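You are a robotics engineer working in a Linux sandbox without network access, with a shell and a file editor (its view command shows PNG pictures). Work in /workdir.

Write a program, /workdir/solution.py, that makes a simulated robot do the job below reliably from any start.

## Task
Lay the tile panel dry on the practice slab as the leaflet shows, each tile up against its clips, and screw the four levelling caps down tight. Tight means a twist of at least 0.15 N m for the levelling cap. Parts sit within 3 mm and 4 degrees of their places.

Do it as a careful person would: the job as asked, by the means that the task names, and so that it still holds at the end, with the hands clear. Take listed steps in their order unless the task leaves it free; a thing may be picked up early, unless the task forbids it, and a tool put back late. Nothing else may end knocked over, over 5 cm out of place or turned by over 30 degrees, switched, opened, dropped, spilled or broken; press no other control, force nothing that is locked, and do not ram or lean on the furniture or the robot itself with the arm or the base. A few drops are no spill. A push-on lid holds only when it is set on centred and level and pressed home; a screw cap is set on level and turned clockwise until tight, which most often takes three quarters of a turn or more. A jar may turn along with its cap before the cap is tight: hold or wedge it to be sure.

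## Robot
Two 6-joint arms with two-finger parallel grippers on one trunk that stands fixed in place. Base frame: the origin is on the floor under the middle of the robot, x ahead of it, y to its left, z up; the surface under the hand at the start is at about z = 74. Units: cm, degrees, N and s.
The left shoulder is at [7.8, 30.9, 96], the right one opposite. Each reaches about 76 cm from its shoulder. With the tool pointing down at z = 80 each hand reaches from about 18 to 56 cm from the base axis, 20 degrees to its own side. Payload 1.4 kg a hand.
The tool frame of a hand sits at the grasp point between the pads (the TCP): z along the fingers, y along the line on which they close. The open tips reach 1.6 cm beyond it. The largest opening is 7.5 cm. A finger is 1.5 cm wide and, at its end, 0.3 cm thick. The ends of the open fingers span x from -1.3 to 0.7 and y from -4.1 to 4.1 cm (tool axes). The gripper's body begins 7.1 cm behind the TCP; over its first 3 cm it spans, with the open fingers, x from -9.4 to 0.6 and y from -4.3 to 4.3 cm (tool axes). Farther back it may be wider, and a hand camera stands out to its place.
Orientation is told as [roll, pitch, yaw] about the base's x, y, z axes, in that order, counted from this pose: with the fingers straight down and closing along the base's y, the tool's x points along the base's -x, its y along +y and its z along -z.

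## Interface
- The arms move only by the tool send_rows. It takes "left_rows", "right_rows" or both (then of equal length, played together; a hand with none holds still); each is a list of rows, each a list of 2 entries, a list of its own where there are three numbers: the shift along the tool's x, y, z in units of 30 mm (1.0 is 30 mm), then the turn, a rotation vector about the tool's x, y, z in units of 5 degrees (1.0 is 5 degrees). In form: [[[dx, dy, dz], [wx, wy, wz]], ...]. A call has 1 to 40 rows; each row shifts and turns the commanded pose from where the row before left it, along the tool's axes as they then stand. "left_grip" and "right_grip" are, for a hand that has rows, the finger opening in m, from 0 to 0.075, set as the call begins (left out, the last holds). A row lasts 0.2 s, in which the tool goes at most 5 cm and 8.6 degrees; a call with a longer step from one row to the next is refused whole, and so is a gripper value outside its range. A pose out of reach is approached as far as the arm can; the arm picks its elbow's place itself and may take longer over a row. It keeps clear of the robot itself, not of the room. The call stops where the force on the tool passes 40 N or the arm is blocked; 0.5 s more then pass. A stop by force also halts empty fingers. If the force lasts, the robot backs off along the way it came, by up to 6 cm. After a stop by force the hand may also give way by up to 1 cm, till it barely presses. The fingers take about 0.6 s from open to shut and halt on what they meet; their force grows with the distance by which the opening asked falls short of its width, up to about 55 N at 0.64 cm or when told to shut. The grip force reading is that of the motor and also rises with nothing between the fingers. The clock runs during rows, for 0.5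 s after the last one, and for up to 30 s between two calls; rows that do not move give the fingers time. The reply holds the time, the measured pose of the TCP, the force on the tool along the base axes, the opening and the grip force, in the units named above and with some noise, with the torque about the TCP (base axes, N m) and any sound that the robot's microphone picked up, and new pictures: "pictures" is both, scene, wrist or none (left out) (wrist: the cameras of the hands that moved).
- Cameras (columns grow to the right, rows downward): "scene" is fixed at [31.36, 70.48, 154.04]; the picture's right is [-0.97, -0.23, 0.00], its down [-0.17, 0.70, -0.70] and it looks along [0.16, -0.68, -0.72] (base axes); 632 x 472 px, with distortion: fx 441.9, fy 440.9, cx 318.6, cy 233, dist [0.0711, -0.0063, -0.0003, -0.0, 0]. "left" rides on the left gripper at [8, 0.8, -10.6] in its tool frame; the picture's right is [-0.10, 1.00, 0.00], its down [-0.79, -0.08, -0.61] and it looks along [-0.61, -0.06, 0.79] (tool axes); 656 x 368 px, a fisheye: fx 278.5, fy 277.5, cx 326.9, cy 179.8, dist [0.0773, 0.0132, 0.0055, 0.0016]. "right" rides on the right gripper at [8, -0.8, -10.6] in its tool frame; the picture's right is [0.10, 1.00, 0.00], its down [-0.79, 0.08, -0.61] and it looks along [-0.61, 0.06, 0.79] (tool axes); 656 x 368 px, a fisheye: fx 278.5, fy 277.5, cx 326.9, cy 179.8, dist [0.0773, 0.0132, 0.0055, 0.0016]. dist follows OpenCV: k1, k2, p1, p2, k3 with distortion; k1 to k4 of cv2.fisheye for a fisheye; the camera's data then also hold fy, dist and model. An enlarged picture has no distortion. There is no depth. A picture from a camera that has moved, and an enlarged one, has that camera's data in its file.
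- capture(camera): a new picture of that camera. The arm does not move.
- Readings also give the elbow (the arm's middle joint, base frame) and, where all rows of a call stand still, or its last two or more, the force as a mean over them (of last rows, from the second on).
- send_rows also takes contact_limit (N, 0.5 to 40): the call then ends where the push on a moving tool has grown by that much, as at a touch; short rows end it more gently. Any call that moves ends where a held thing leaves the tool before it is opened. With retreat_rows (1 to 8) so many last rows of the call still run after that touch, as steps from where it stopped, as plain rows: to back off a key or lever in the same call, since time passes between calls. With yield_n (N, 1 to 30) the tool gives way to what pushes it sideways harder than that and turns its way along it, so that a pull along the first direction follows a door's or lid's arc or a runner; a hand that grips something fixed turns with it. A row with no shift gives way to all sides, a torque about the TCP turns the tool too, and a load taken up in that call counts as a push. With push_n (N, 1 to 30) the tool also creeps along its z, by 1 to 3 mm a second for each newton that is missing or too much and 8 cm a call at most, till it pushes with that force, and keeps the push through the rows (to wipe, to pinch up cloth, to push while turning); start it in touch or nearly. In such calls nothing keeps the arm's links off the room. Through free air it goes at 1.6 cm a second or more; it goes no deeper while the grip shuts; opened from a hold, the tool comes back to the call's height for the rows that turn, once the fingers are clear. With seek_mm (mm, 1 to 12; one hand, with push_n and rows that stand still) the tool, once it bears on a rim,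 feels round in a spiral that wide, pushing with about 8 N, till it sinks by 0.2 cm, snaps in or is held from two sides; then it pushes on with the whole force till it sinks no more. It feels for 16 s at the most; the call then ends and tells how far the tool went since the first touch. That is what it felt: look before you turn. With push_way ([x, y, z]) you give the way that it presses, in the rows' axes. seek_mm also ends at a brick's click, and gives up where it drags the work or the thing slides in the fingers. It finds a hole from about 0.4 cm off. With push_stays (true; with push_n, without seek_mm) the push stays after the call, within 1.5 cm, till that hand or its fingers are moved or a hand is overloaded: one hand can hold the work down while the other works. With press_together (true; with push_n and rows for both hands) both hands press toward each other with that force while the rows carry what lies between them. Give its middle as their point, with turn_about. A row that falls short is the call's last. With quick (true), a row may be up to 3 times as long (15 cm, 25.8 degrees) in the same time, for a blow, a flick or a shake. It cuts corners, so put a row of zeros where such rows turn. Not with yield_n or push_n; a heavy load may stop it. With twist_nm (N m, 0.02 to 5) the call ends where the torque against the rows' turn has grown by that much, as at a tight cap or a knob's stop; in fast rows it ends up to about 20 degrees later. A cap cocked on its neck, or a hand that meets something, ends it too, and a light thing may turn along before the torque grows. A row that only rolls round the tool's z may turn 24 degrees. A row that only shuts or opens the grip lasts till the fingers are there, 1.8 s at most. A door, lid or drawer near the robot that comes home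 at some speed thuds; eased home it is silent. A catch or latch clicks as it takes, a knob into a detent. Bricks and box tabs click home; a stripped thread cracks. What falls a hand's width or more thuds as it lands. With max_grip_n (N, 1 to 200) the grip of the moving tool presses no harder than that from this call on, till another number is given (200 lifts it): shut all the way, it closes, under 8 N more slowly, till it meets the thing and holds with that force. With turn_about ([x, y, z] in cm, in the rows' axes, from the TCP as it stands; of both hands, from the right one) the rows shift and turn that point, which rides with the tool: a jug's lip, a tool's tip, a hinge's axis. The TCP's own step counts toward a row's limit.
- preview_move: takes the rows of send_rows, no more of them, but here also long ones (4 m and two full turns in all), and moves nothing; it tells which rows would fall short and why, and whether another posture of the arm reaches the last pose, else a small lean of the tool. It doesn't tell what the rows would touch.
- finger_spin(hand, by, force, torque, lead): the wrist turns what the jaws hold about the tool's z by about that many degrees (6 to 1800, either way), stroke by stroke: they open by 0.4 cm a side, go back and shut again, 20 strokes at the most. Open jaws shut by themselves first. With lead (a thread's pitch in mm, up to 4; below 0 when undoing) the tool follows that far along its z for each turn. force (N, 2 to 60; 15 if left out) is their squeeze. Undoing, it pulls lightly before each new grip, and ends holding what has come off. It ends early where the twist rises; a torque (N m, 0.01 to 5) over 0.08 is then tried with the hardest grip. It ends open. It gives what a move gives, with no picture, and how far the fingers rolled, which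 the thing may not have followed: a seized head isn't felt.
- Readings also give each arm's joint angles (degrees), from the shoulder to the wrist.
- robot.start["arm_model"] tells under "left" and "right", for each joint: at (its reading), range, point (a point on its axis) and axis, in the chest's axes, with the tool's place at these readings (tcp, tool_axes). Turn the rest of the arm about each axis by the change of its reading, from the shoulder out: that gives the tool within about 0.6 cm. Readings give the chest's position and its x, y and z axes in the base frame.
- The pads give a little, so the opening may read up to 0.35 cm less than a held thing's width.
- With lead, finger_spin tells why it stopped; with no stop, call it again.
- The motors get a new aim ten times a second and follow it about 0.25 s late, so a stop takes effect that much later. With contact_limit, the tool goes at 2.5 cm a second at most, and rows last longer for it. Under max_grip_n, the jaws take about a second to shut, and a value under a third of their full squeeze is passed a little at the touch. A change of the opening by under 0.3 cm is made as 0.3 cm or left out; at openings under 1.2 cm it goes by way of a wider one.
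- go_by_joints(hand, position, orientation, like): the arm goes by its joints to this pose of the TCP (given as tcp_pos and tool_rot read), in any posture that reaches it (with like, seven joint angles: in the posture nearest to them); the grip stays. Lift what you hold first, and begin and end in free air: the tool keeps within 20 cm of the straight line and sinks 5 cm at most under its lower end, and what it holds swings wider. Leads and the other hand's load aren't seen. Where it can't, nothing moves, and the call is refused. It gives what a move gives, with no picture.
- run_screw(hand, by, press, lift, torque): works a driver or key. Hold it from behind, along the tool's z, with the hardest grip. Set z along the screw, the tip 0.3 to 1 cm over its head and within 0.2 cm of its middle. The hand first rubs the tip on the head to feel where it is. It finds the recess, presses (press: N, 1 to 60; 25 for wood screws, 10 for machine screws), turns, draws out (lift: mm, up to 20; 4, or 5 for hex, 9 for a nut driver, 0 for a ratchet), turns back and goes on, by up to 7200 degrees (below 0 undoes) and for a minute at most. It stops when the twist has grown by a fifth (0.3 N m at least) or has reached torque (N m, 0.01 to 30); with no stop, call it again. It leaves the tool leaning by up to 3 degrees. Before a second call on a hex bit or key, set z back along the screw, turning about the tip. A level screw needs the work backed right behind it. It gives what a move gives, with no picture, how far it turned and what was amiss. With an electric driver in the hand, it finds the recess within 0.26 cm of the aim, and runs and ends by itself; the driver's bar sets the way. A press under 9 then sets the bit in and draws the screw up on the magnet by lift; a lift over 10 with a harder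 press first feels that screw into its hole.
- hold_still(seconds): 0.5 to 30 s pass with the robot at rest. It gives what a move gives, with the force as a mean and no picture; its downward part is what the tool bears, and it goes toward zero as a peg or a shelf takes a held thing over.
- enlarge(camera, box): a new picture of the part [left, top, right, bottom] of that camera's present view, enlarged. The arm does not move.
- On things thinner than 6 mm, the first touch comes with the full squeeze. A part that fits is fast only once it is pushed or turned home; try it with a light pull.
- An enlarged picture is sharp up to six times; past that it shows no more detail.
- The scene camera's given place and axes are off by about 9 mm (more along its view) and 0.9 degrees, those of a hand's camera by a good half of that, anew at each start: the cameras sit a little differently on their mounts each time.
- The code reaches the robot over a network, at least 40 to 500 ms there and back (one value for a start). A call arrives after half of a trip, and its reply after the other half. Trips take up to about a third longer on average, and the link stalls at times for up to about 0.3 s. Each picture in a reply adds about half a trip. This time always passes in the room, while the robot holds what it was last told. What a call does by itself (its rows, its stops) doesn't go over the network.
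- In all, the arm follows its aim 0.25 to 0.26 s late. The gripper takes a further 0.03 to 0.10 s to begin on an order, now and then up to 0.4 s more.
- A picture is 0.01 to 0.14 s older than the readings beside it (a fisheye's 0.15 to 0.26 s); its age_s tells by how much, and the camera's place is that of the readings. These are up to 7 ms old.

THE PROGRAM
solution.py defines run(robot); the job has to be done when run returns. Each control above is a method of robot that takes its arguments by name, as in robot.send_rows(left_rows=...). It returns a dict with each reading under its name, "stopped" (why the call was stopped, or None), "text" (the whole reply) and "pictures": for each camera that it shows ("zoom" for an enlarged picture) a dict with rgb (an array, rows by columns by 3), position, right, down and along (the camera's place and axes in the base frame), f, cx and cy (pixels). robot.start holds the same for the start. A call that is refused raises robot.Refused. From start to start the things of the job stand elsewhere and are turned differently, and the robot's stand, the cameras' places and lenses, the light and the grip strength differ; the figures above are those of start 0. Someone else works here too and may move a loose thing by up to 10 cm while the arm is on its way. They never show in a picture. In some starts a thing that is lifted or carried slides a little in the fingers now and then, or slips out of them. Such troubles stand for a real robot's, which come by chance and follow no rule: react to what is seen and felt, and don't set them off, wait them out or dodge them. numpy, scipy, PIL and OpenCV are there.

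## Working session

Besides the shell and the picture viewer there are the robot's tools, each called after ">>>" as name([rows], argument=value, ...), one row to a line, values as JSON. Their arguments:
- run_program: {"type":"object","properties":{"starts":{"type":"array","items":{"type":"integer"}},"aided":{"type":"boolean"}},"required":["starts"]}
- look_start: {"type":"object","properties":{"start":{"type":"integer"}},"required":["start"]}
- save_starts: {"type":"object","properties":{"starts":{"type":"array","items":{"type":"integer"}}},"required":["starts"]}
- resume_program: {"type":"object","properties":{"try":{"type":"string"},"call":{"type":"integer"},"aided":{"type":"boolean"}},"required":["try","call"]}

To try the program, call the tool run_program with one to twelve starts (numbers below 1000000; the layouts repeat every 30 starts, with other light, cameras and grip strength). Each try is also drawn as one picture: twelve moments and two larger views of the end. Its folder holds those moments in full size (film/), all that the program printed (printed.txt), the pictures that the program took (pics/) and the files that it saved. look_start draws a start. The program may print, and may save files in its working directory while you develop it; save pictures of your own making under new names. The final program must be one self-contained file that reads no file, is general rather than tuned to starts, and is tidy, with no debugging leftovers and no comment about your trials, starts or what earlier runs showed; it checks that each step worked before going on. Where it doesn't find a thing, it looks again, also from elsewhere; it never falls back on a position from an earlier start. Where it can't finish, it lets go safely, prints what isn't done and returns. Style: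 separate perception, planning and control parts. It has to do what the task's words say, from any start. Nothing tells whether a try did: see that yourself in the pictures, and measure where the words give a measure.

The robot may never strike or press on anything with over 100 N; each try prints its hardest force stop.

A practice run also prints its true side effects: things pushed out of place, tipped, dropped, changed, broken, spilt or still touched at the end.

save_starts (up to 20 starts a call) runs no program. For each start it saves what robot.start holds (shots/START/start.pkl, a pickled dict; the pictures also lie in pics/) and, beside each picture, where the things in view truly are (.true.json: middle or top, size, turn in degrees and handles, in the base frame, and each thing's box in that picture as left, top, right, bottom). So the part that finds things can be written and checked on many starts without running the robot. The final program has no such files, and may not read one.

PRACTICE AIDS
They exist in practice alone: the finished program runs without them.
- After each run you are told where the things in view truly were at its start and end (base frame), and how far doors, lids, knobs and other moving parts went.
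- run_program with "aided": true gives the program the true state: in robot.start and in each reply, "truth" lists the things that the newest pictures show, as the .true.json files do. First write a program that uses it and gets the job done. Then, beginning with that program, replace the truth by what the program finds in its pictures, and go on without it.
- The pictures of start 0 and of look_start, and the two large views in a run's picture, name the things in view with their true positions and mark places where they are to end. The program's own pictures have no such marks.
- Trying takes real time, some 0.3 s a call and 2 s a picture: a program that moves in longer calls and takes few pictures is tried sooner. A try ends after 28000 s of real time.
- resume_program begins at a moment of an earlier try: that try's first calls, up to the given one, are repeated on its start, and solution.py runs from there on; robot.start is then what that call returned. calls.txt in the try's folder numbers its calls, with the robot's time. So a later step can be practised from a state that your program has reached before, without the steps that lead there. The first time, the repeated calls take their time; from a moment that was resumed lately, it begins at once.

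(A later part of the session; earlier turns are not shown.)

```bash
cd /workdir/dev && ls src exp && wc -l src/* && cat mk.sh && cat src/90_job.py
```

```text
exp:
e1.py
e2.py
e3.py
e4.py
e5.py
e6.py
e7.py

src:
00_head.py
10_geometry.py
20_things.py
30_vision.py
40_arm_model.py
50_search.py
55_scene.py
60_room.py
62_grips.py
64_routes.py
66_pushes.py
70_arm.py
80_skills.py
82_hands.py
90_job.py
    13 src/00_head.py
   204 src/10_geometry.py
   137 src/20_things.py
   275 src/30_vision.py
   144 src/40_arm_model.py
   136 src/50_search.py
   219 src/55_scene.py
   132 src/60_room.py
   179 src/62_grips.py
   203 src/64_routes.py
    38 src/66_pushes.py
   241 src/70_arm.py
   118 src/80_skills.py
   176 src/82_hands.py
   128 src/90_job.py
  2343 total
#!/bin/bash
# mk.sh [experiment.py] : builds solution.py with recorder; "final" builds the clean one
cd /workdir/dev
if [ "$1" = final ]; then cat src/*.py | grep -v '# DEV$' > ../solution.py
else cat src/*.py $1 rec.py > ../solution.py; fi
python3 -m py_compile ../solution.py && wc -l ../solution.py


# =============================================================================
# The job
# =============================================================================

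MOST_TRIES = 10
PUSH_OPENING = 6.8


class Job:
    """Works through the leaflet's steps, and goes back to whatever is found out of its place."""

    def __init__(self, robot):
        self.hands = Hands(robot)
        self.scene, self.steps = self.hands.scene, leaflet_steps()
        self.places = [place for step in self.steps for place in step]

    def get_ready(self):
        for arm in self.hands.arms:
            if not self.hands.find_slab(arm):
                return False
            self.hands.calibrate(arm)
            self.hands.survey(arm)
        return True

    def loose(self, kind):
        """The loose parts of a kind; if one of them lies on the slab, that one."""
        parts = [part for part in self.scene.parts if part.kind is kind and not part.placed]
        return [part for part in parts if over_slab(part.centre)] or parts

    def route_to(self, place):
        parts = [self.hands.held] if self.hands.held else self.loose(place.kind)
        return best_route(self.hands.arms, parts, self.scene.parts, place) if parts else None

    def next_place(self):
        """The open place of the earliest step; of several, the one that is hardest to serve."""
        for step in self.steps:
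            places = [place for place in step if place.part is None]
            if places:
                begun = [place for place in places if place.tries]
                return begun[0] if begun else max(places, key=lambda place: getattr(self.route_to(place), "cost", 0))
        return None

    def vacate(self, place):
        place.part.placed, place.part = False, None

    def forget(self, part):
        """Gives up the pose of a part that is not where it was thought to be, and looks for it."""
        self.scene.parts = self.scene.others(part)
        self.hands.search_round(np.array([*part.centre[:2], 0.0]), part.kind)

    def carry(self, route):
        """Takes a part along one leg of a route. Gives the put, or None if that has not worked."""
        hands = self.hands
        if hands.held is None:
            pick = hands.approach(route)
            if pick is None:
                if route.part not in self.scene.parts:
                    self.forget(route.part)
                return None
            print(f"#{REC.n} {route.place.name}: {pick.arm.hand} {desc(pick.tool)} cost {route.cost:.1f}")  # DEV
            if not hands.take(route.part, pick):
                return None
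            hands.measure_grip(pick.arm)
        return hands.set_down(route, hands.busy[0])

    def push_home(self, place, part):
        """Pushes a tile up to its clips, if it lies flat in line with them. Gives whether it was pushed."""
        error = place.error(part)
        if place.outward is None or np.any(np.abs(error) > (2.0, 0.3, 0.3, 2.0, 3.0, 8.0)) or error[:3] @ place.outward < 0:
            return False
        point = place.pose[:3, 3] + place.outward * (2.5 + error[:3] @ place.outward) - Y_AXIS * np.sign(place.pose[1, 3])
        push = plan_push(self.hands.arms, Terrain(self.scene.parts), point, -place.outward, PUSH_OPENING, (0.3, 0.95))
        print(f"  #{REC.n} push", push and (push.arm.hand, desc(push.tool), round(push.cost, 1)))  # DEV
        if push is not None:
            self.hands.push(push, error[:3] @ place.outward, 1.0)
            part.pose = place.pose
        return push is not None

    def confirm(self, place, part, from_here):
        """Checks that a part sits in its place, and pushes it there if that is all it lacks."""
        sits = self.hands.inspect(place, part, from_here)
        for _ in range(3):
            if sits is not False or not self.push_home(place, part):
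                break
            sits = self.hands.inspect(place, part, True)
        if sits:
            place.part, part.placed = part, True
        elif sits is None:
            self.forget(part)
        return sits

    def serve(self, place):
        """One try at a place."""
        route = self.route_to(place)
        if route is None:
            self.hands.search_round(place.pose[:3, 3], place.kind)
            return
        put = self.carry(route)
        if put is not None and put.is_final:
            self.confirm(place, route.part, True)

    def work(self):
        while (place := self.next_place()) is not None and place.tries < MOST_TRIES:
            REC.checkpoint(self)  # DEV
            if place.kind is CAP: break  # DEV
            place.tries += 1
            try:
                self.serve(place)
            except Stopped as stop:
                print(f"#{REC.n} STOPPED", stop)  # DEV
                lost = self.hands.recover()
                if lost is not None:
                    self.forget(lost)

    def finish(self):
        for arm in list(self.hands.busy):
            self.hands.park(arm)
        undone = [place.name for place in self.places if place.part is None]
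        print("Not done: " + ", ".join(undone) if undone else "The panel is laid and its caps are tight.")


def run(robot):
    job = Job(robot)
    if job.get_ready():
        job.work()
    job.finish()
```

```bash
cd /workdir/dev && cat src/82_hands.py && cat src/70_arm.py
```

```text
# =============================================================================
# Control: taking a part, setting it down, pushing it
# =============================================================================

GRIP_FORCE = {"tile": 45, "trim": 50, "clip": 30, "cap": 25}
WEIGHT = {"tile": 1.1, "trim": 0.4, "clip": 0.03, "cap": 0.1}
DOWN_FORCE, SLIDE_FORCE = 1.2, 0.8


class Hands(Lookout):

    def approach(self, route):
        """Brings a hand over a part and looks at it from there. Gives the pick, if the part is still there."""
        part, pick = route.part, route.pick()
        for _ in range(3):
            if pick is None:
                break
            self.travel(pick.arm, pick_hover(pick.tool), WIDEST_OPENING if pick.opening < 4 else pick.opening)
            planned = pick.tool
            self.scene.update(self.look(pick.arm, apply(part.pose, part.kind.shape.corners)))
            if part not in self.scene.parts:
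                break
            pick = route.renew(self.scene.others(part), pick)
            if pick is not None and np.all(np.abs(twist_between(planned, pick.tool)) < (1.5, 1.5, 1.5, 10, 10, 10)):
                return pick
        return None

    @staticmethod
    def _close_in(arm, tool):
        """Repeats the end of a move while the arm has stuck short of it. Gives whether it has got there."""
        for _ in range(2):
            if np.all(np.abs(twist_between(tool, arm.tool)[:3]) < (0.3, 0.3, 0.18)):
                break
            arm.glide([tool], 0.3)
        print("   at", _, twist_between(tool, arm.tool))  # DEV
        return norm(twist_between(tool, arm.tool)[:3]) < 0.7

    def holds(self, arm, grip):
        return 0.08 < arm.opening and -0.45 < arm.opening - grip.width < 0.6

    def take(self, part, pick):
        """Takes a part from its hover. Gives whether the hand holds it."""
        arm = pick.arm
        arm.glide([backed_off(pick.tool, 3.2), backed_off(pick.tool, 1.0), pick.tool], (1.0, 0.9, 0.5), pick.opening)
        arrived = self._close_in(arm, pick.tool)
        if arrived:
            arm.grip(0.0, GRIP_FORCE[part.kind.sort])
        print("   width", arm.opening, pick.grip.width)  # DEV
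        if arrived and self.holds(arm, pick.grip):
            self.held, self.grip = part, grip_made(part, pick, arm.tool, arm.opening)
            arm.load = WEIGHT[part.kind.sort], apply(inverse(self.grip.tool), part.kind.shape.centre)
        else:
            arm.grip(pick.opening)
            part.failed_grips.append((arm.hand, pick.grip))
        arm.glide([backed_off(arm.tool, 3.0)], 0.8)
        return self.held is not None

    def measure_grip(self, arm):
        """Looks how the part sits in the hand. Gives by how far its corners differ from what was thought."""
        part, shape = self.held, self.held.kind.shape
        look = self.look(arm, apply(arm.tool @ inverse(self.grip.tool), shape.corners))
        guess, best = look.tool @ inverse(self.grip.tool), None
        for shifts, turns in ((0.15, 0.06, 0.15), (1.5, 3, 1.5)), ((0.7, 0.1, 0.7), (10, 15, 5)):
            spread = spread_at(spread_of(shifts, turns, look.tool[:3, :3]), guess[:3, 3] - look.tool[:3, 3])
            fit = fit_shape(part.kind, guess, spread, look, self.scene.others(part))
            if best is None or fit.agreement > best.agreement + 0.1:
                best = fit
            if best.agreement > 0.8:
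                break
        if best.holds(0.5, 0.2):
            part.pose, self.grip.tool = best.pose, inverse(best.pose) @ look.tool
        print(f"   #{REC.n} grip {best.agreement:.2f} {best.seen:.2f}", twist_between(inverse(look.tool) @ guess, inverse(self.grip.tool)), look.anchored)  # DEV
        REC.note(tag="grip", kind=part.kind.name, pose=part.pose, guess=guess)  # DEV
        return np.linalg.norm(apply(part.pose, shape.corners) - apply(guess, shape.corners), axis=1).max()

    def bring(self, route, arm):
        """Carries the held part to over where it is to be set down. Gives the put, if there is one."""
        for _ in range(3):
            put = route.put(arm, self.grip)
            if put is None:
                break
            self.travel(arm, put.poses[0] @ self.grip.tool)
            if self.measure_grip(arm) < 0.6:
                break
        return put

    def descend(self, arm, put):
        """Lowers the held part in stages till it touches down. Gives False if it comes to rest too high."""
        touch, height = put.poses[1], put.way.height
        corners = self.held.kind.shape.corners
        print("   hover", twist_between(put.poses[0], self.held.pose))  # DEV
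        for level in np.linspace(height, -0.2, 2 + int(height / 1.3))[1:]:
            arm.glide([shifted(touch, UP * level) @ self.grip.tool], 0.4)
            rise = (apply(arm.tool @ inverse(self.grip.tool), corners) - apply(touch, corners))[:, 2].max() - max(level, 0)
            print(f"   level {level:.1f} rise {rise:.2f}", twist_between(shifted(touch, UP * max(level, 0)), arm.tool @ inverse(self.grip.tool)))  # DEV
            if rise > (0.6 if level > 0 else 0.48):
                return False
        return True

    def slide(self, arm, stage, goal):
        """Pushes the held part down and up against its guides. Gives whether they have stopped it in its place."""
        point = apply(inverse(goal @ self.grip.tool), stage.point)
        aim, force = shifted(goal, 0.12 * stage.push - 0.1 * UP), SLIDE_FORCE * stage.push - DOWN_FORCE * UP
        for _ in range(4):
            arm.glide([aim @ self.grip.tool], 0.2, press=(force, point))
            short = (stage.point - apply(arm.tool, point)) * stage.push
            yaw = twist_between(goal @ self.grip.tool, arm.tool)[5]
            print("   slide", force, "miss", apply(arm.tool, point) - stage.point, twist_between(goal @ self.grip.tool, arm.tool)[3:])  # DEV
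            if short.min() < -0.35 or (short.max() < 0.08 and abs(yaw) < 0.9):
                break
            force = force + 0.7 * stage.push * (short > 0.08)
            aim = turned_about(aim, -UP * yaw * 0.8 * (abs(yaw) > 0.6), stage.point)
        return np.abs(short).max() < 0.35

    def set_down(self, route, arm):
        """Carries the held part on and lets go of it. Gives the put, or None if it is still held."""
        for _ in range(3):
            put = self.bring(route, arm)
            if put is None:
                break
            print(f"  #{REC.n} put", put.is_final, desc(put.poses[-1] @ self.grip.tool), round(put.cost, 1), put.way.stages[-1].push)  # DEV
            if self.descend(arm, put) and all(self.slide(arm, *pair) for pair in zip(put.way.stages[1:], put.poses[2:])):
                self.measure_grip(arm); print("   seen", twist_between(put.poses[-1], self.held.pose))  # DEV
                self.release(arm, put.way.rest)
                return put
            arm.relax()
            arm.glide([shifted(arm.tool, UP * put.way.height)], 0.5)
        return None

    def release(self, arm, rest):
        """Lets go of the held part, which should come to rest at that pose, and backs off."""
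        part, grip = self.held, self.grip
        self.held = self.grip = arm.load = None
        part.pose, part.spread = rest, spread_of(0.15, 1.5)
        terrain = Terrain(self.scene.others(part))
        gap = min((RELEASE_GAP, 0.4, 0.7), key=lambda gap: terrain.crowding(arm.tool[None], grip.width, grip.opening(gap))[0] - gap)
        arm.relax()
        arm.grip(grip.opening(gap))
        arm.glide([backed_off(arm.tool, 1.5), backed_off(arm.tool, 5.0)], (0.5, 1.2))
        arm.grip(WIDEST_OPENING)

    def push(self, push, distance, force):
        """Pushes a part over that distance, up to its stop."""
        arm = push.arm
        start, end = (shifted(push.tool, push.direction * way) for way in (-PUSH_RUN_UP, distance + 0.1))
        self.travel(arm, shifted(start, UP * 2.5), push.opening)
        self.look(arm)
        arm.glide([start], 0.5)
        if self._close_in(arm, start):
            arm.glide([push.tool], 0.25)
            for strength in force, force + 0.8, force + 1.6:
                arm.glide([end], 0.2, press=(push.direction * strength, UP * FINGER_TIP))
                print("   pushed", strength, twist_between(end, arm.tool))  # DEV
                if twist_between(arm.tool, end)[:3] @ push.direction < 0.2:
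                    break
            arm.relax()
        back = shifted(arm.tool, -push.direction * 0.5)
        arm.glide([back, shifted(back, UP * 4.5)], (0.4, 1.2))
        arm.grip(WIDEST_OPENING)

    def recover(self):
        """After a stop: lifts the hands clear. Gives the part that has slipped out, if one has."""
        lost = None
        for arm in self.busy:
            with contextlib.suppress(Stopped):
                arm.relax()
            if self.held is not None and not self.holds(arm, self.grip):
                lost, self.held.pose = self.held, arm.tool @ inverse(self.grip.tool)
                self.held = self.grip = arm.load = None
            with contextlib.suppress(Stopped):
                if self.held is None:
                    arm.grip(arm.opening + 0.6)
                arm.glide([backed_off(arm.tool, 3.0)], 0.8)
        return lost


# =============================================================================
# Control: moving a soft arm whose joints stick
# =============================================================================

ROW_SHIFT, ROW_TURN, MOST_ROWS = 30.0 / 10, 5.0, 40
JOINT_STIFFNESS = np.array([0.7, 1.4, 1.4, 0.11, 0.11, 0.11])


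def read_pose(reply, hand):
    rotation = Rotation.from_euler("xyz", reply[hand + "_tool_rot"], degrees=True).as_matrix()
    return pose(reply[hand + "_tcp_pos"], rotation @ FINGERS_DOWN)


def eased(count):
    """Shares of a way for that many rows, starting and ending gently."""
    speeds = np.minimum(np.minimum(np.arange(1, count + 1), np.arange(count, 0, -1)), 3)
    return np.cumsum(speeds) / speeds.sum()


class Stopped(Exception):
    """The robot has ended a move by itself: the hand met something, or lost what it held."""


class Lag:
    """By how many degrees each joint trails its command, learnt by a Kalman filter for each.

    The terms are a middle, the friction against either way, the growth of both with the lever of
    the hand's weight, and the sag under a load."""

    USUAL = [(0.03, -0.13, -0.38, 0.08, -0.03, 0.03), (0.35, 1.47, 0.9, 0.75, 0.7, 0.63),
             (0.0, -0.1, 0.0, 0.0, 0.35, 0.0), (0.0, 0.28, 0.0, 0.15, 0.0, 0.0), (1.0,) * 6]
    SIGMAS = [(0.1, 0.12, 0.22, 0.15, 0.07, 0.1), (0.05, 0.07, 0.1, 0.1, 0.05, 0.06),
              (0.0, 0.1, 0.25, 0.2, 0.15, 0.0), (0.0, 0.05, 0.2, 0.1, 0.05, 0.0), (0.35,) * 6]
    SCATTER = np.array([0.12, 0.22, 0.33, 0.26, 0.13, 0.14])

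    def __init__(self):
        self.weights = np.array(self.USUAL).T
        self.spread = np.array([np.diag(sigmas ** 2) for sigmas in np.array(self.SIGMAS).T])

    @staticmethod
    def terms(directions, levers, sag):
        return np.stack([np.ones(6), directions, levers / 10, directions * levers / 10, sag], 1)

    def lead(self, *state):
        return (self.weights * self.terms(*state)).sum(axis=1)

    def learn(self, trails, directions, levers, sag):
        terms = self.terms(directions, levers, sag)
        misfits = trails - (self.weights * terms).sum(axis=1)
        for j in np.flatnonzero(directions):
            shared = self.spread[j] @ terms[j]
            expected = terms[j] @ shared + self.SCATTER[j] ** 2
            gain = shared / max(expected, misfits[j] ** 2 / 6)
            self.weights[j] += gain * misfits[j]
            self.spread[j] -= np.outer(gain, shared)


class Arm:
    """One arm. It leads its commands by the joints' lag, and by what they give under a force.

    load is the weight in the hand and its point in the tool frame; bend is the part of the
    command that makes the tool press on something."""

    def __init__(self, robot, hand):
        self.robot, self.hand, self.side = robot, hand, 1 if hand == "left" else -1
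        start = robot.start
        self.linkage = Linkage(self.side, start["chest position"])
        self.eye = Eye(self.linkage, start["pictures"][hand], read_pose(start, hand))
        self.calibration, self.lag = self.eye.calibration, Lag()
        self.load, self.bend, self.came = None, np.zeros(6), np.zeros(6)
        self.aim = read_pose(start, hand)
        self.joints, self.slack = self.linkage.joints(self.aim), np.zeros(6)
        self._take(start)
        self.goal = self.posture

    @property
    def tool(self):
        return self.calibration.tool(self.joints, self.slack)

    @property
    def posture(self):
        """The joints' readings without their play."""
        return self.joints - self.calibration.play * self.slack

    @property
    def command(self):
        return self.linkage.joints(self.aim)

    def _take(self, reply):
        """Takes up the readings of a reply; the joints and the tool's pose refine each other."""
        coarse = np.delete(reply[self.hand + "_joint angles"], 2)
        weights = 1 / np.array([0.006] * 3 + [0.03] * 3)
        slope = derivative(self.linkage.tool, coarse) * weights[:, None]
        misfit = twist_between(self.linkage.tool(coarse), read_pose(reply, self.hand)) * weights
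        joints = coarse + np.linalg.solve(slope.T @ slope + np.eye(6) / 0.03 ** 2, slope.T @ misfit)
        self.slack = np.clip(self.slack + (joints - self.joints) / self.calibration.play, -1, 1)
        self.calibration.travel(joints - self.joints)
        self.joints, self.opening = joints, reply[self.hand + "_grip_width"]
        return reply

    def give(self, posture, force, point, torque=(0, 0, 0)):
        """By how much the joints give when the tool exerts a force (N) at a point of its own frame,
        and a torque (N m)."""
        slope = derivative(lambda joints: self.calibration.tool(joints, 0.0) @ pose(point), posture)
        return slope.T @ np.r_[np.degrees(force) / 100, torque] / JOINT_STIFFNESS

    def _burden(self, posture):
        """The levers of the hand's weight, and the sag under the load."""
        sag = np.zeros(6) if self.load is None else self.give(posture, UP * self.load[0], self.load[1])
        return self.linkage.levers(posture), sag

    def _rows(self, aims):
        rows = []
        for aim in aims:
            step = inverse(self.aim) @ aim
            shift, spin = step[:3, 3], turn_vector(step[:3, :3])
            parts = max(1, math.ceil(norm(shift) / 4.9), math.ceil(norm(spin) / 8.5))
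            for i in range(parts):
                along = turn(spin * i / parts).T @ shift / parts
                rows.append([(along / ROW_SHIFT).tolist(), (spin / parts / ROW_TURN).tolist()])
            self.aim = aim
        return rows

    def send(self, commands, opening=None, **options):
        """Plays joint commands as rows. Gives the last reply."""
        self.came = np.zeros(6)
        rows = self._rows([self.linkage.tool(np.clip(command, LOWEST_JOINTS + 0.5, HIGHEST_JOINTS - 0.5))
                           for command in commands])
        if opening is not None:
            options[self.hand + "_grip"] = min(max(opening, 0.0), WIDEST_OPENING) / 100
        for first in range(0, len(rows), MOST_ROWS):
            reply = self._take(self.robot.send_rows(**{self.hand + "_rows": rows[first:first + MOST_ROWS]}, **options))
            if reply["stopped"] or "out of reach" in reply["text"]:
                self.take_aim()
                raise Stopped(reply["stopped"] or "out of reach")
        return reply

    def _at_ease(self):
        """The command with which the arm stays where it is and presses on nothing."""
        return self.joints + self.lag.lead(np.zeros(6), *self._burden(self.joints))

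    def take_aim(self):
        """Sets the command anew where the arm stands, after the robot has changed it by itself."""
        joints = np.clip(self._at_ease(), LOWEST_JOINTS + 3, HIGHEST_JOINTS - 3)
        for lift in (0.0, 0.5, 1.5, 3.0):
            self.aim = self.linkage.tool(joints + lift * np.array([0, -1, 0.5, 0, 0, 0]))
            angles = Rotation.from_matrix(self.aim[:3, :3] @ FINGERS_DOWN).as_euler("xyz", degrees=True)
            with contextlib.suppress(self.robot.Refused):
                self._take(self.robot.go_by_joints(hand=self.hand, position=self.aim[:3, 3].tolist(),
                                                   orientation=angles.tolist(),
                                                   like=np.insert(self.joints, 2, 0.0).tolist()))
                break
        self.goal, self.bend = self.posture, np.zeros(6)

    def relax(self):
        """Takes the push out of the arm, so that it stays put when it is freed."""
        self.send([self._at_ease()])
        self.goal, self.bend = self.posture, np.zeros(6)

    def follow(self, postures, speeds, opening=None, press=None):
        """Moves through the postures, to each at about so many cm a row. Gives the ways the joints last turned.

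        press is a force, its point and a torque, which build up on the way; the arm then goes on
        from its last goal rather than from where it is, and so keeps its push."""
        way = np.array([self.posture if press is None else self.goal, *postures])
        bend = np.zeros(6) if press is None else self.give(way[-1], *press)
        tools = [self.linkage.tool(posture) for posture in way]
        steps = [twist_between(a, b) for a, b in zip(tools, tools[1:])]
        lengths = np.cumsum([0.0] + [max(norm(step[:3]) / speed, norm(step[3:]) / min(4 * speed, 7.5), 1e-6)
                                     for step, speed in zip(steps, np.broadcast_to(speeds, len(steps)))])
        count = math.ceil(max(lengths[-1] + min(lengths[-1], 2), np.abs(bend - self.bend).max() / 0.8))
        shares = np.r_[0, eased(count)]
        timed = np.stack([np.interp(shares * lengths[-1], lengths, angles) for angles in way.T], 1)
        commands, directions, run = self._led(timed)
        self.send(commands + self.bend + np.outer(shares, bend - self.bend), opening)
        self.goal, self.bend = way[-1], bend
        if press is None:
            self.slack = np.where(run > 1.5, directions, self.slack)
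        REC.note(tag="follow", hand=self.hand, q=self.joints, cmd=self.command, goal=self.goal, dirs=directions, run=run, bend=bend, slack=self.slack, load=self.load, press=press, tool=self.tool)  # DEV
        return directions * (run > 1.0)

    def _led(self, timed):
        """Commands that lead each joint along its timed angles. Small turns back are left out."""
        ahead, directions, run = self.command - self.bend - timed[0], np.zeros(6), np.zeros(6)
        commands, held, burden = [], timed[0].copy(), self._burden(timed[-1])
        for i, posture in enumerate(timed[1:], 1):
            coming = np.sign(timed[i:] - timed[i - 1:-1])
            same_way = np.cumprod(coming == coming[0], axis=0).sum(axis=0)
            stretch = timed[i - 1 + same_way, np.arange(6)] - held
            going = (np.abs(stretch) > 0.08) | (coming[0] == directions)
            going &= (posture - held) * coming[0] > 0
            run = np.where(going, np.where(coming[0] == directions, run, 0) + np.abs(posture - held), run)
            directions = np.where(going, coming[0], directions)
            ahead = np.where(going, self.lag.lead(directions, *burden) + self.calibration.play * directions, ahead)
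            if i == 1:
                commands.append(held + ahead)
            held = np.where(going, posture, held)
            commands.append(held + ahead)
        return np.array(commands), directions, run

    def travel(self, postures, speeds, opening=None):
        """Moves through free air, so that the lag can be learnt once the arm has come to rest."""
        self.came = self.follow(postures, speeds, opening)

    def glide(self, tools, speeds, opening=None, press=None):
        """Moves the tool along straight lines through some poses."""
        postures, paces = [], []
        start = self.tool if press is None else self.calibration.tool(self.goal, 0.0)
        for a, b, speed in zip([start, *tools], tools, np.broadcast_to(speeds, len(tools))):
            twist = twist_between(a, b)
            count = 1 + int(max(norm(twist[:3]) / 1.5, norm(twist[3:]) / 5))
            postures += [self.calibration.joints(moved(a, twist * (i + 1) / count)) for i in range(count)]
            paces += [speed] * count
        self.follow(postures, paces, opening, press)

    def grip(self, opening, force=None):
        self.send([self.command], opening, **({"max_grip_n": force} if force else {}))

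    def picture(self):
        """A picture from the hand's camera once the arm has come to rest."""
        came, pictures = self.came, self.send([self.command], pictures="wrist")["pictures"]
        REC.note(tag="lag", hand=self.hand, trail=self.command - self.joints, came=came, burden=self._burden(self.joints), lead=self.lag.lead(came, *self._burden(self.joints)), weights=self.lag.weights.copy())  # DEV
        self.lag.learn(self.command - self.joints, came, *self._burden(self.joints))
        return (pictures if self.hand in pictures else self.robot.capture(camera=self.hand)["pictures"])[self.hand]

    def look(self, closely=None):
        """Takes a picture and, if points are given, an enlarged one round them."""
        look = self.eye.look([self.picture()], self.joints, self.slack, self.opening)
        if closely is not None:
            self.enlarge(look, closely)
        return look

    def enlarge(self, look, points):
        wide = look.views[0]
        pixels = wide.project(look.in_camera(points))
        half = np.clip(np.ptp(pixels, axis=0).max() / 2 + 12, 60, 150)
        middle = np.clip((pixels.min(axis=0) + pixels.max(axis=0)) / 2, half, wide.size - half)
        box = [int(v) for v in (*(middle - half), *(middle + half))]
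        look.views.append(View(self.robot.enlarge(camera=self.hand, box=box)["pictures"]["zoom"], self.eye.grey))
```

```bash
cd /workdir/dev && cat src/80_skills.py src/62_grips.py src/66_pushes.py && cat rec.py
```

```text
# =============================================================================
# Control: looking about
# =============================================================================

PARKING = (28.0, 42.0, 96.0)
FIRST_VIEWS = [((36, 12, 97), -20, 10), ((34, 22, 104), -30, 25), ((36, 4, 102), 0, 20), ((40, 26, 98), -55, 10)]
SLAB_VIEWS = [(24, -30, 10, 0), (20, -85, 0, 12), (22, 45, 15, -10), (19, 0, 28, 0)]
BOARD_VIEWS = [(6, 26, 10), (6, 38, 10), (-13, 38, 0), (-13, 26, 0)]
CLOSE_VIEWS = [(-80, 0), (0, 0), (-45, 15), (40, 10)]


class Lookout:
    """Both arms, one at a time, and the scene that they keep in view. held is the part in the
    busy arm's hand, and grip tells how it sits there."""

    def __init__(self, robot):
        self.arms = [Arm(robot, hand) for hand in ("left", "right")]
        self.scene = Scene()
        self.busy = list(self.arms)
        self.held = self.grip = None

    def _move(self, arm, posture, opening=None):
        points = [finger_points(*sorted((round(arm.opening, 1), round(opening or arm.opening, 1)))), HAND_BODY]
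        if self.held is not None:
            shape = self.held.kind.shape
            points.append(apply(inverse(self.grip.tool), np.r_[shape.corners, shape.points]))
        way = passage(arm.calibration, Terrain(self.scene.others(self.held)), arm.posture, posture, np.concatenate(points))
        arm.travel(way, [2.5] + [3.0 if self.held else 4.0] * (len(way) - 3) + [1.2, 1.2], opening)

    def park(self, arm):
        self._move(arm, arm.linkage.joints(pose(np.multiply(PARKING, (1, arm.side, 1)), tool_rotation(0))))
        self.busy.remove(arm)

    def use(self, arm):
        for other in [other for other in self.busy if other is not arm]:
            self.park(other)
        self.busy = [arm]

    def travel(self, arm, tool, opening=None):
        self.use(arm)
        self._move(arm, arm.calibration.joints(tool), opening)

    def look(self, arm, closely=None):
        """Takes pictures, and corrects the arm's calibration if the slab shows in them."""
        look = arm.look(closely)
        if self.held is not None:
            self.held.pose = look.tool @ inverse(self.grip.tool)
        before = look.tool  # DEV
        look.anchored = arm.eye.learn_from_slab(look, self.scene.parts)
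        REC.note(tag="look", hand=arm.hand, eye=look.eye, tool=look.tool, pred=before, ok=look.anchored, fit=arm.eye.last and (arm.eye.last.agreement, arm.eye.last.seen), grey=arm.eye.grey, w=look.opening, nv=len(look.views), parts=[(p.kind.name, p.pose, p.placed) for p in self.scene.parts])  # DEV
        return look

    def view(self, arm, point, distance, yaw, tilt, roll=0.0, closely=None):
        """A look at a point, or None where the arm can't get one."""
        tool = viewpoint(arm.calibration, np.array(point, float), distance, yaw, tilt, roll)
        if tool is None:
            return None
        self.travel(arm, tool, WIDEST_OPENING)
        return self.look(arm, closely)

    def find_slab(self, arm):
        self.use(arm)
        for position, yaw, tilt in FIRST_VIEWS:
            tool = pose(np.multiply(position, (1, arm.side, 1)), tool_rotation(yaw * arm.side, tilt))
            self._move(arm, arm.linkage.joints(tool), WIDEST_OPENING)
            if arm.eye.find_slab(arm.picture(), arm.joints, arm.slack, arm.opening):
                return True
        return False

    def calibrate(self, arm):
        """Learns the arm's errors from looks at the slab and at its own fingers."""
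        fingers_seen = 0
        for distance, yaw, tilt, roll in SLAB_VIEWS:
            look = self.view(arm, (0, 3 * arm.side, 0), distance, yaw * arm.side, tilt, roll * arm.side)
            if look is not None and fingers_seen < 2:
                arm.enlarge(look, apply(look.tool, [(0, 4.5, 1.5), (0, -4.5, -2)]))
                fingers_seen += arm.eye.learn_from_fingers(look)

    def survey(self, arm):
        for x, y, tilt in BOARD_VIEWS:
            look = self.view(arm, (x, y * arm.side, BOARD_Z), 30, 0, tilt)
            if look is not None:
                self.scene.update(look)

    def nearest_arm(self, point):
        """The arm whose shoulder is nearest to a point; the busy one is kept unless it is much farther."""
        return min(self.arms, key=lambda arm: norm(apply(arm.calibration.base, arm.linkage.shoulder) - point)
                   - 8 * (arm in self.busy))

    def search_round(self, point, kind):
        """Looks for what is lacking of a kind: first round a point, then all over the bench."""
        spots = [np.array((x, y, BOARD_Z)) for x in (-14, 0, 14) for y in range(-45, 46, 15)]
        spots.sort(key=lambda spot: norm(spot - point))
        for spot, yaw in [(point, 0), (point, 40), (point, -40)] + [(spot, 0) for spot in spots]:
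            if kind not in self.scene.lacking():
                break
            look = self.view(self.nearest_arm(spot), spot, 26, yaw, 10)
            if look is not None:
                self.scene.update(look)
        return kind not in self.scene.lacking()

    def inspect(self, place, part, from_here=False):
        """Looks at a part from one side after another till it is clear whether it sits in a place.
        Gives None if it does not show."""
        seen, part.spread = 0, spread_of(0.25, 2.5)
        for yaw, tilt in [(None, None)] * from_here + CLOSE_VIEWS:
            corners = apply(part.pose, part.kind.shape.corners)
            arm = self.busy[0] if yaw is None else self.nearest_arm(part.centre)
            look = self.look(arm, corners) if yaw is None else self.view(
                arm, part.centre, 15 + part.kind.shape.radius / 2, yaw * arm.side, tilt, closely=corners)
            shown = look is not None and look.anchored and self.scene.refine(part, look)
            if look is not None and look.anchored: print(f"   #{REC.n} inspect", yaw, shown, self.scene.last.credit and round(self.scene.last.credit, 2), place.error(self.scene.last), "sd", np.sqrt(np.diag(self.scene.last.spread)), place.verdict(part)); REC.note(tag="rest", kind=part.kind.name, pose=self.scene.last.pose, place=place.pose)  # DEV
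            seen += shown
            if shown and place.verdict(part) is not None and (seen > 1 or part.kind is not TRIM):
                return place.verdict(part)
        return bool((np.abs(place.error(part)) < SEATING_LIMITS[part.kind.sort]).all()) if seen else None


# =============================================================================
# Planning: how parts can be held, and where they go
# =============================================================================

@functools.cache
def symmetries(kind):
    """The turns that leave a part looking the same."""
    turns = [flat_pose((0, 0, 0), yaw) for yaw in range(0, 360, 15 if kind is CAP else 180)]
    if kind is TRIM:
        turns += [turned_about(p, X_AXIS * 180, kind.shape.centre) for p in turns]
    return np.array(turns)


@dataclass(eq=False)
class Grip:
    """The tool's pose in a part's frame, and the part's width between the pads."""
    tool: np.ndarray
    width: float
    cost: float = 0.0

    def opening(self, gap):
        """An opening that leaves a gap on either side; the jaws make no narrow opening exactly."""
        return min(max(self.width + 2 * gap, 1.3), WIDEST_OPENING)


def pinch(yaw, tilt, point, width, cost=0.0, tips=None):
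    """A grip with the middle of the pads at a point or, if given, with the fingertips at that height."""
    rotation = tool_rotation(yaw, tilt)
    tool = pose(point - rotation[:, 2] * 0.8, rotation)
    if tips is not None:
        tool[2, 3] += tips - apply(tool, [(-0.6, 0, FINGER_TIP), (0.6, 0, FINGER_TIP)])[:, 2].min()
    return Grip(tool, width, cost + min(max(abs(tilt - 10) - 12, 0) / 25, 1.3) ** 2)


@functools.cache
def grips(kind):
    tilts = (-15, 0, 10, 20, 30, 38, 46)
    if kind.sort == "tile":
        return [pinch(90, tilt, (0, along, 0), 5.0, (along / 4) ** 2, 0.2) for tilt in tilts for along in (-3, -1.5, 0, 1.5, 3)]
    if kind is TRIM:
        pairs = list(itertools.product(tilts, range(-6, 7, 2)))
        upright = [pinch(0, tilt, (along, 0, 0), 1.0, (along / 4.5) ** 2, 0.6) for tilt, along in pairs]
        lying = [pinch(0, tilt, (along, 0, 0), 1.22, (along / 4.5) ** 2, -0.3) for tilt, along in pairs]
        return upright + [Grip(pose(kind.shape.centre, turn(X_AXIS * 90)) @ grip.tool, grip.width, grip.cost) for grip in lying]
    tilts += (58, 72, 90, 110, 135, 160, 180, -30, -50, -70, -90, -110, -130, -155)
    if kind is CLIP:
        options = [pinch(yaw, tilt, (0, 0, height), width, cost + abs(height - 2.2))
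                   for yaw, width, cost in ((90, 0.29, 0.0), (0, 1.46, 0.3)) for tilt in tilts for height in (2.2, 2.6)]
        options += [pinch(yaw, tilt, (0, 0, 0.1), width, 1.5) for yaw, width in ((90, 3.0), (0, 3.6))
                    for tilt in tilts if abs(tilt) > 60]
    else:
        options = [pinch(0, tilt, (0, 0, height), width, cost) for tilt in tilts
                   for height, width, cost in ((2.4, 2.6, 0.0), (2.9, 2.6, 0.6), (0.3, 3.76, 1.5))]
    return [grip for grip in options
            if kind.shape.distance(apply(grip.tool, finger_points(grip.width, grip.width))).min() > 0.04]


@functools.cache
def approaches(kind, grip):
    """The tool's poses in the part's frame from which a grip comes about, and their costs.
    A trim may be taken with the hand rolled over, for reach: it squares up between the pads."""
    tools, costs = [grip.tool], [0.0]
    for roll in (12, -12, 22, -22, 32, -32) if kind is TRIM else ():
        down = -UP if grip.width < 1.1 else Y_AXIS
        rolled = turned_about(grip.tool, X_AXIS * roll, kind.shape.centre)
        deepest = (apply(rolled, finger_points(grip.width, grip.opening(0.65))) @ down).max()
        tools.append(shifted(rolled, down * ((kind.shape.corners @ down).max() - 0.15 - deepest)))
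        costs.append(0.6 + abs(roll) / 12)
    return np.array(tools), np.array(costs)


@dataclass
class Stage:
    """A part's pose on its way, the point on which it bears there, and the way it is pushed against its guides."""
    pose: np.ndarray
    point: np.ndarray
    push: np.ndarray


@dataclass(eq=False)
class Way:
    """How a part comes to rest: from that height down to its first stage, then on through the others."""
    stages: list
    height: float
    rest: np.ndarray
    cost: float = 0.0

    @property
    def poses(self):
        return np.array([shifted(self.stages[0].pose, UP * self.height)] + [stage.pose for stage in self.stages])


def straight_down(end, height, rest, cost=0.0):
    return Way([Stage(end, end[:3, 3], np.zeros(3))], height, rest, cost)


def edge_first(rest, half, toward, steps, height, cost=0.0):
    """A way on which a part leans toward a corner of its place, touches down a little short of it
    and slides up to the guides there. Each step has the leans toward x and toward y, and by how
    much the part is short in x and in y."""
    toward, stages = np.array([*toward, 0.0]), []
    corner, guided = toward * (*half, 0.0), np.array([*steps[0][1], 0.0]) > 0
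    for leans, short in steps:
        leans, short = np.array([*leans, 0.0]), np.array([*short, 0.0])
        leaning = turned_about(rest, np.cross(UP, toward * leans), rest[:3, 3] + corner)
        stages.append(Stage(shifted(leaning, -toward * short), rest[:3, 3] + corner * (leans > 0) - toward * short,
                            toward * (guided & (short == 0))))
    return Way(stages, height, rest, cost)


@dataclass(eq=False)
class Place:
    """Where a part belongs, and the ways of bringing it there. outward points to where a tile that
    has to be pushed up to its clips comes from."""
    name: str
    kind: Kind
    pose: np.ndarray
    ways: list
    outward: np.ndarray = None
    part: Part = None
    tries: int = 0

    def error(self, part):
        """The twist from this place to a part."""
        turns = [turn_vector(rotation @ self.pose[:3, :3].T) for rotation in (part.pose @ symmetries(self.kind))[:, :3, :3]]
        return np.r_[part.centre - apply(self.pose, self.kind.shape.centre), min(turns, key=norm)]

    def verdict(self, part):
        """Whether a part sits in this place; None if it has not been measured well enough to tell."""
        errors, limits = np.abs(self.error(part)), SEATING_LIMITS[self.kind.sort]
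        sigmas = np.sqrt(np.diag(part.spread))
        return False if (errors - 2 * sigmas > limits).any() else True if (errors + sigmas < limits).all() else None


CORNERS = list(itertools.product((1, -1), repeat=2))
SEATING_LIMITS = {"trim": (0.2, 0.2, 0.22, 8.0, 1.0, 1.5), "clip": (0.16, 0.16, 0.22, 2.2, 2.2, 3.5),
                  "tile": (0.15, 0.25, 0.22, 1.6, 2.5, 2.5), "cap": (0.35, 0.35, 0.3, 5.0, 5.0, 180.0)}
FINGER_ROOM = 0.7


def trim_place(x, y):
    rest = flat_pose((x, y, -GROOVE_DEPTH))
    steps = [((1.3, 15), (0.35, 0.28)), ((1.3, 15), (0, 0.28)), ((0, 15), (0, 0.28)), ((0, 14), (0, 0)), ((0, 3), (0, 0))]
    ways = [edge_first(rest, (7.85, 0.5), corner, steps, 2.0) for corner in CORNERS]
    return Place(f"the edge trim at y = {y:.0f}", TRIM, rest, ways)


def clip_place(x, y):
    rest = flat_pose((x, y, -POCKET_DEPTH))
    ways = [edge_first(rest, (1.5, 1.8), corner, [(leans, (0.36, 0.36)), (leans, (0, 0))], 2.0, (max(leans) - 6) / 15)
            for corner in CORNERS for leans in ((6, 6), (13, 6), (6, 13))]
    return Place(f"the clip at x = {x:.0f}, y = {y:.0f}", CLIP, rest, ways)


def tile_place(kind, row, column):
    """Tiles of the middle row go down between the clips' straps. The others are set down a little
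    farther out, where a finger has room, and are then pushed up to their clips."""
    rest = flat_pose((row * ROW_PITCH, column * TILE_PITCH, 0.0))
    start, ends = shifted(rest, X_AXIS * row * FINGER_ROOM), [-column] if column else (1, -1)
    rolls = [(1, 0)] + [(side, roll) for side in (1, -1) for roll in ((7, 14, 20) if row else (6,))]
    ways = [edge_first(start, (2.5, 5.0), (side, end), [((roll, 7), (0, 0.33)), ((roll, 7), (0, 0)), ((roll, 0.5), (0, 0))],
                       2.2 if row else 3.6, roll / 12) for end in ends for side, roll in rolls]
    name = f"the {kind.name} in the {('near', 'middle', 'far')[row + 1]} row at y = {rest[1, 3]:.0f}"
    return Place(name, kind, shifted(rest, -X_AXIS * row * 0.05), ways, X_AXIS * row if row else None)


def cap_place(x, y):
    rest = flat_pose((x, y, TILE_THICKNESS))
    return Place(f"the cap at x = {x:.0f}, y = {y:.0f}", CAP, rest, [straight_down(rest, 2.7, rest)])


def leaflet_steps():
    """The places of each step, in the leaflet's order."""
    rows = (0, (WHITE, BLACK, WHITE)), (1, (GREEN, WHITE, GREEN)), (-1, (GREEN, WHITE, GREEN))
    return [[trim_place(*groove) for groove in GROOVES], [clip_place(*pocket) for pocket in POCKETS],
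            *([tile_place(kind, row, column) for kind, column in zip(kinds, (1, 0, -1))] for row, kinds in rows),
            [cap_place(*pocket) for pocket in POCKETS]]


# =============================================================================
# Planning: pushing a part along with both fingertips
# =============================================================================

PUSH_RUN_UP = 0.5


@dataclass
class Push:
    """tool: the pose at which the fingers just touch the part."""
    arm: object
    tool: np.ndarray
    direction: np.ndarray
    opening: float
    cost: float


def plan_push(arms, terrain, point, direction, opening, heights):
    """Fingers side by side behind a point of a part's side, which reaches over these heights."""
    sections = np.array(FINGER_SECTIONS[::-1]).T
    zs = np.arange(FINGER_TIP, -2.0, -0.05)
    profile = np.concatenate([np.c_[np.interp(zs, sections[0], xs), 0 * zs, zs] for xs in sections[1:3]])
    yaw, pushes = math.degrees(math.atan2(direction[1], direction[0])), []
    for arm, about, tilt in itertools.product(arms, (0, 180), (-15, 0, 10, 20, 27, 34, 40, 46)):
        rotation = tool_rotation(yaw + about, tilt)
        points = profile @ rotation.T
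        lift = heights[0] - points[:, 2].min()
        front = (points[points[:, 2] + lift < heights[1]] @ direction).max()
        tool = pose((*(point - direction * front)[:2], lift), rotation)
        start = shifted(tool, -direction * PUSH_RUN_UP)
        overhang = max(tilt if about else 42 - tilt, 0)
        cost = (strain(arm.calibration, np.array([start, shifted(start, UP * 3), shifted(tool, direction * 1.5)])).max()
                + terrain.crowding(start[None], opening, opening)[0] + (overhang / 35) ** 2 + max(tilt - 25, 0) / 40)
        pushes.append(Push(arm, tool, direction, opening, cost))
    best = min(pushes, key=lambda push: push.cost)
    return best if best.cost < HOPELESS else None


# ---- dev recorder
import pickle as _pk,copy as _cp
np.set_printoptions(precision=2,suppress=True,linewidth=170)
def desc(T):
    y=T[:3,1];return f'{T[:3,3].round(1)} yaw{math.degrees(math.atan2(-y[0],y[1])):.0f} t{math.degrees(math.asin(-T[2,0])):.0f} r{math.degrees(math.asin(y[2])):.0f}'
_ARM=('aim','joints','slack','goal','opening','bend')
class _Rec:
    def __init__(s,robot):
        s._r=robot;s.Refused=robot.Refused;s.start=robot.start;s._f=open('rec.pkl','wb');s.n=0;s._put('start',{},robot.start)
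    def _put(s,name,kw,r):
        r=dict(r);r['pictures']={k:{a:b for a,b in p.items() if a!='rgb'} for k,p in r.get('pictures',{}).items()}
        if name=='start':s._start=r
        _pk.dump((name,kw,r),s._f);s._f.flush()
    def note(s,**kw):_pk.dump(('note',kw,s.n),s._f);s._f.flush()
    def checkpoint(s,job):
        h=job.hands;P=job.scene.parts
        if h.held is None:s.note(tag='ck',start=s._start,n=s.n,busy=[a.hand for a in h.busy],
            arms=[dict({k:getattr(a,k) for k in _ARM},cal=(a.calibration.state,a.calibration.spread,a.calibration.base),grey=a.eye.grey,lag=(a.lag.weights,a.lag.spread)) for a in h.arms],
            parts=[(p.kind.name,p.pose,p.spread,p.credit,p.placed) for p in P],places=[(P.index(p.part) if p.part in P else None,p.tries,getattr(p,'tight',False)) for p in job.places])
    def restore(s,ck):
        s.start=s._start=ck['start'];job=Job(s);h=job.hands;K={k.name:k for k in STOCK}
        for a,d in zip(h.arms,ck['arms']):
            for k in _ARM:setattr(a,k,d[k])
            a.calibration.state,a.calibration.spread,a.calibration.base=d['cal'];a.eye.grey=d['grey'];a.lag.weights,a.lag.spread=d['lag']
        h.busy=[a for a in h.arms if a.hand in ck['busy']];job.scene.parts=P=[Part(K[p[0]],*p[1:]) for p in ck['parts']]
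        for p,(i,t,tight) in zip(job.places,ck['places']):p.part=None if i is None else P[i];p.tries=t;p.tight=tight
        return job
    def __getattr__(s,name):
        f=getattr(s._r,name)
        def g(**kw):
            try:r=f(**kw)
            except s.Refused as e:
                _pk.dump(('refused',kw,str(e)),s._f);raise
            s.n+=1;s._put(name,kw,r);return r
        return g
_run=run
def run(robot):
    global REC
    REC=_Rec(robot);_run(REC)
```

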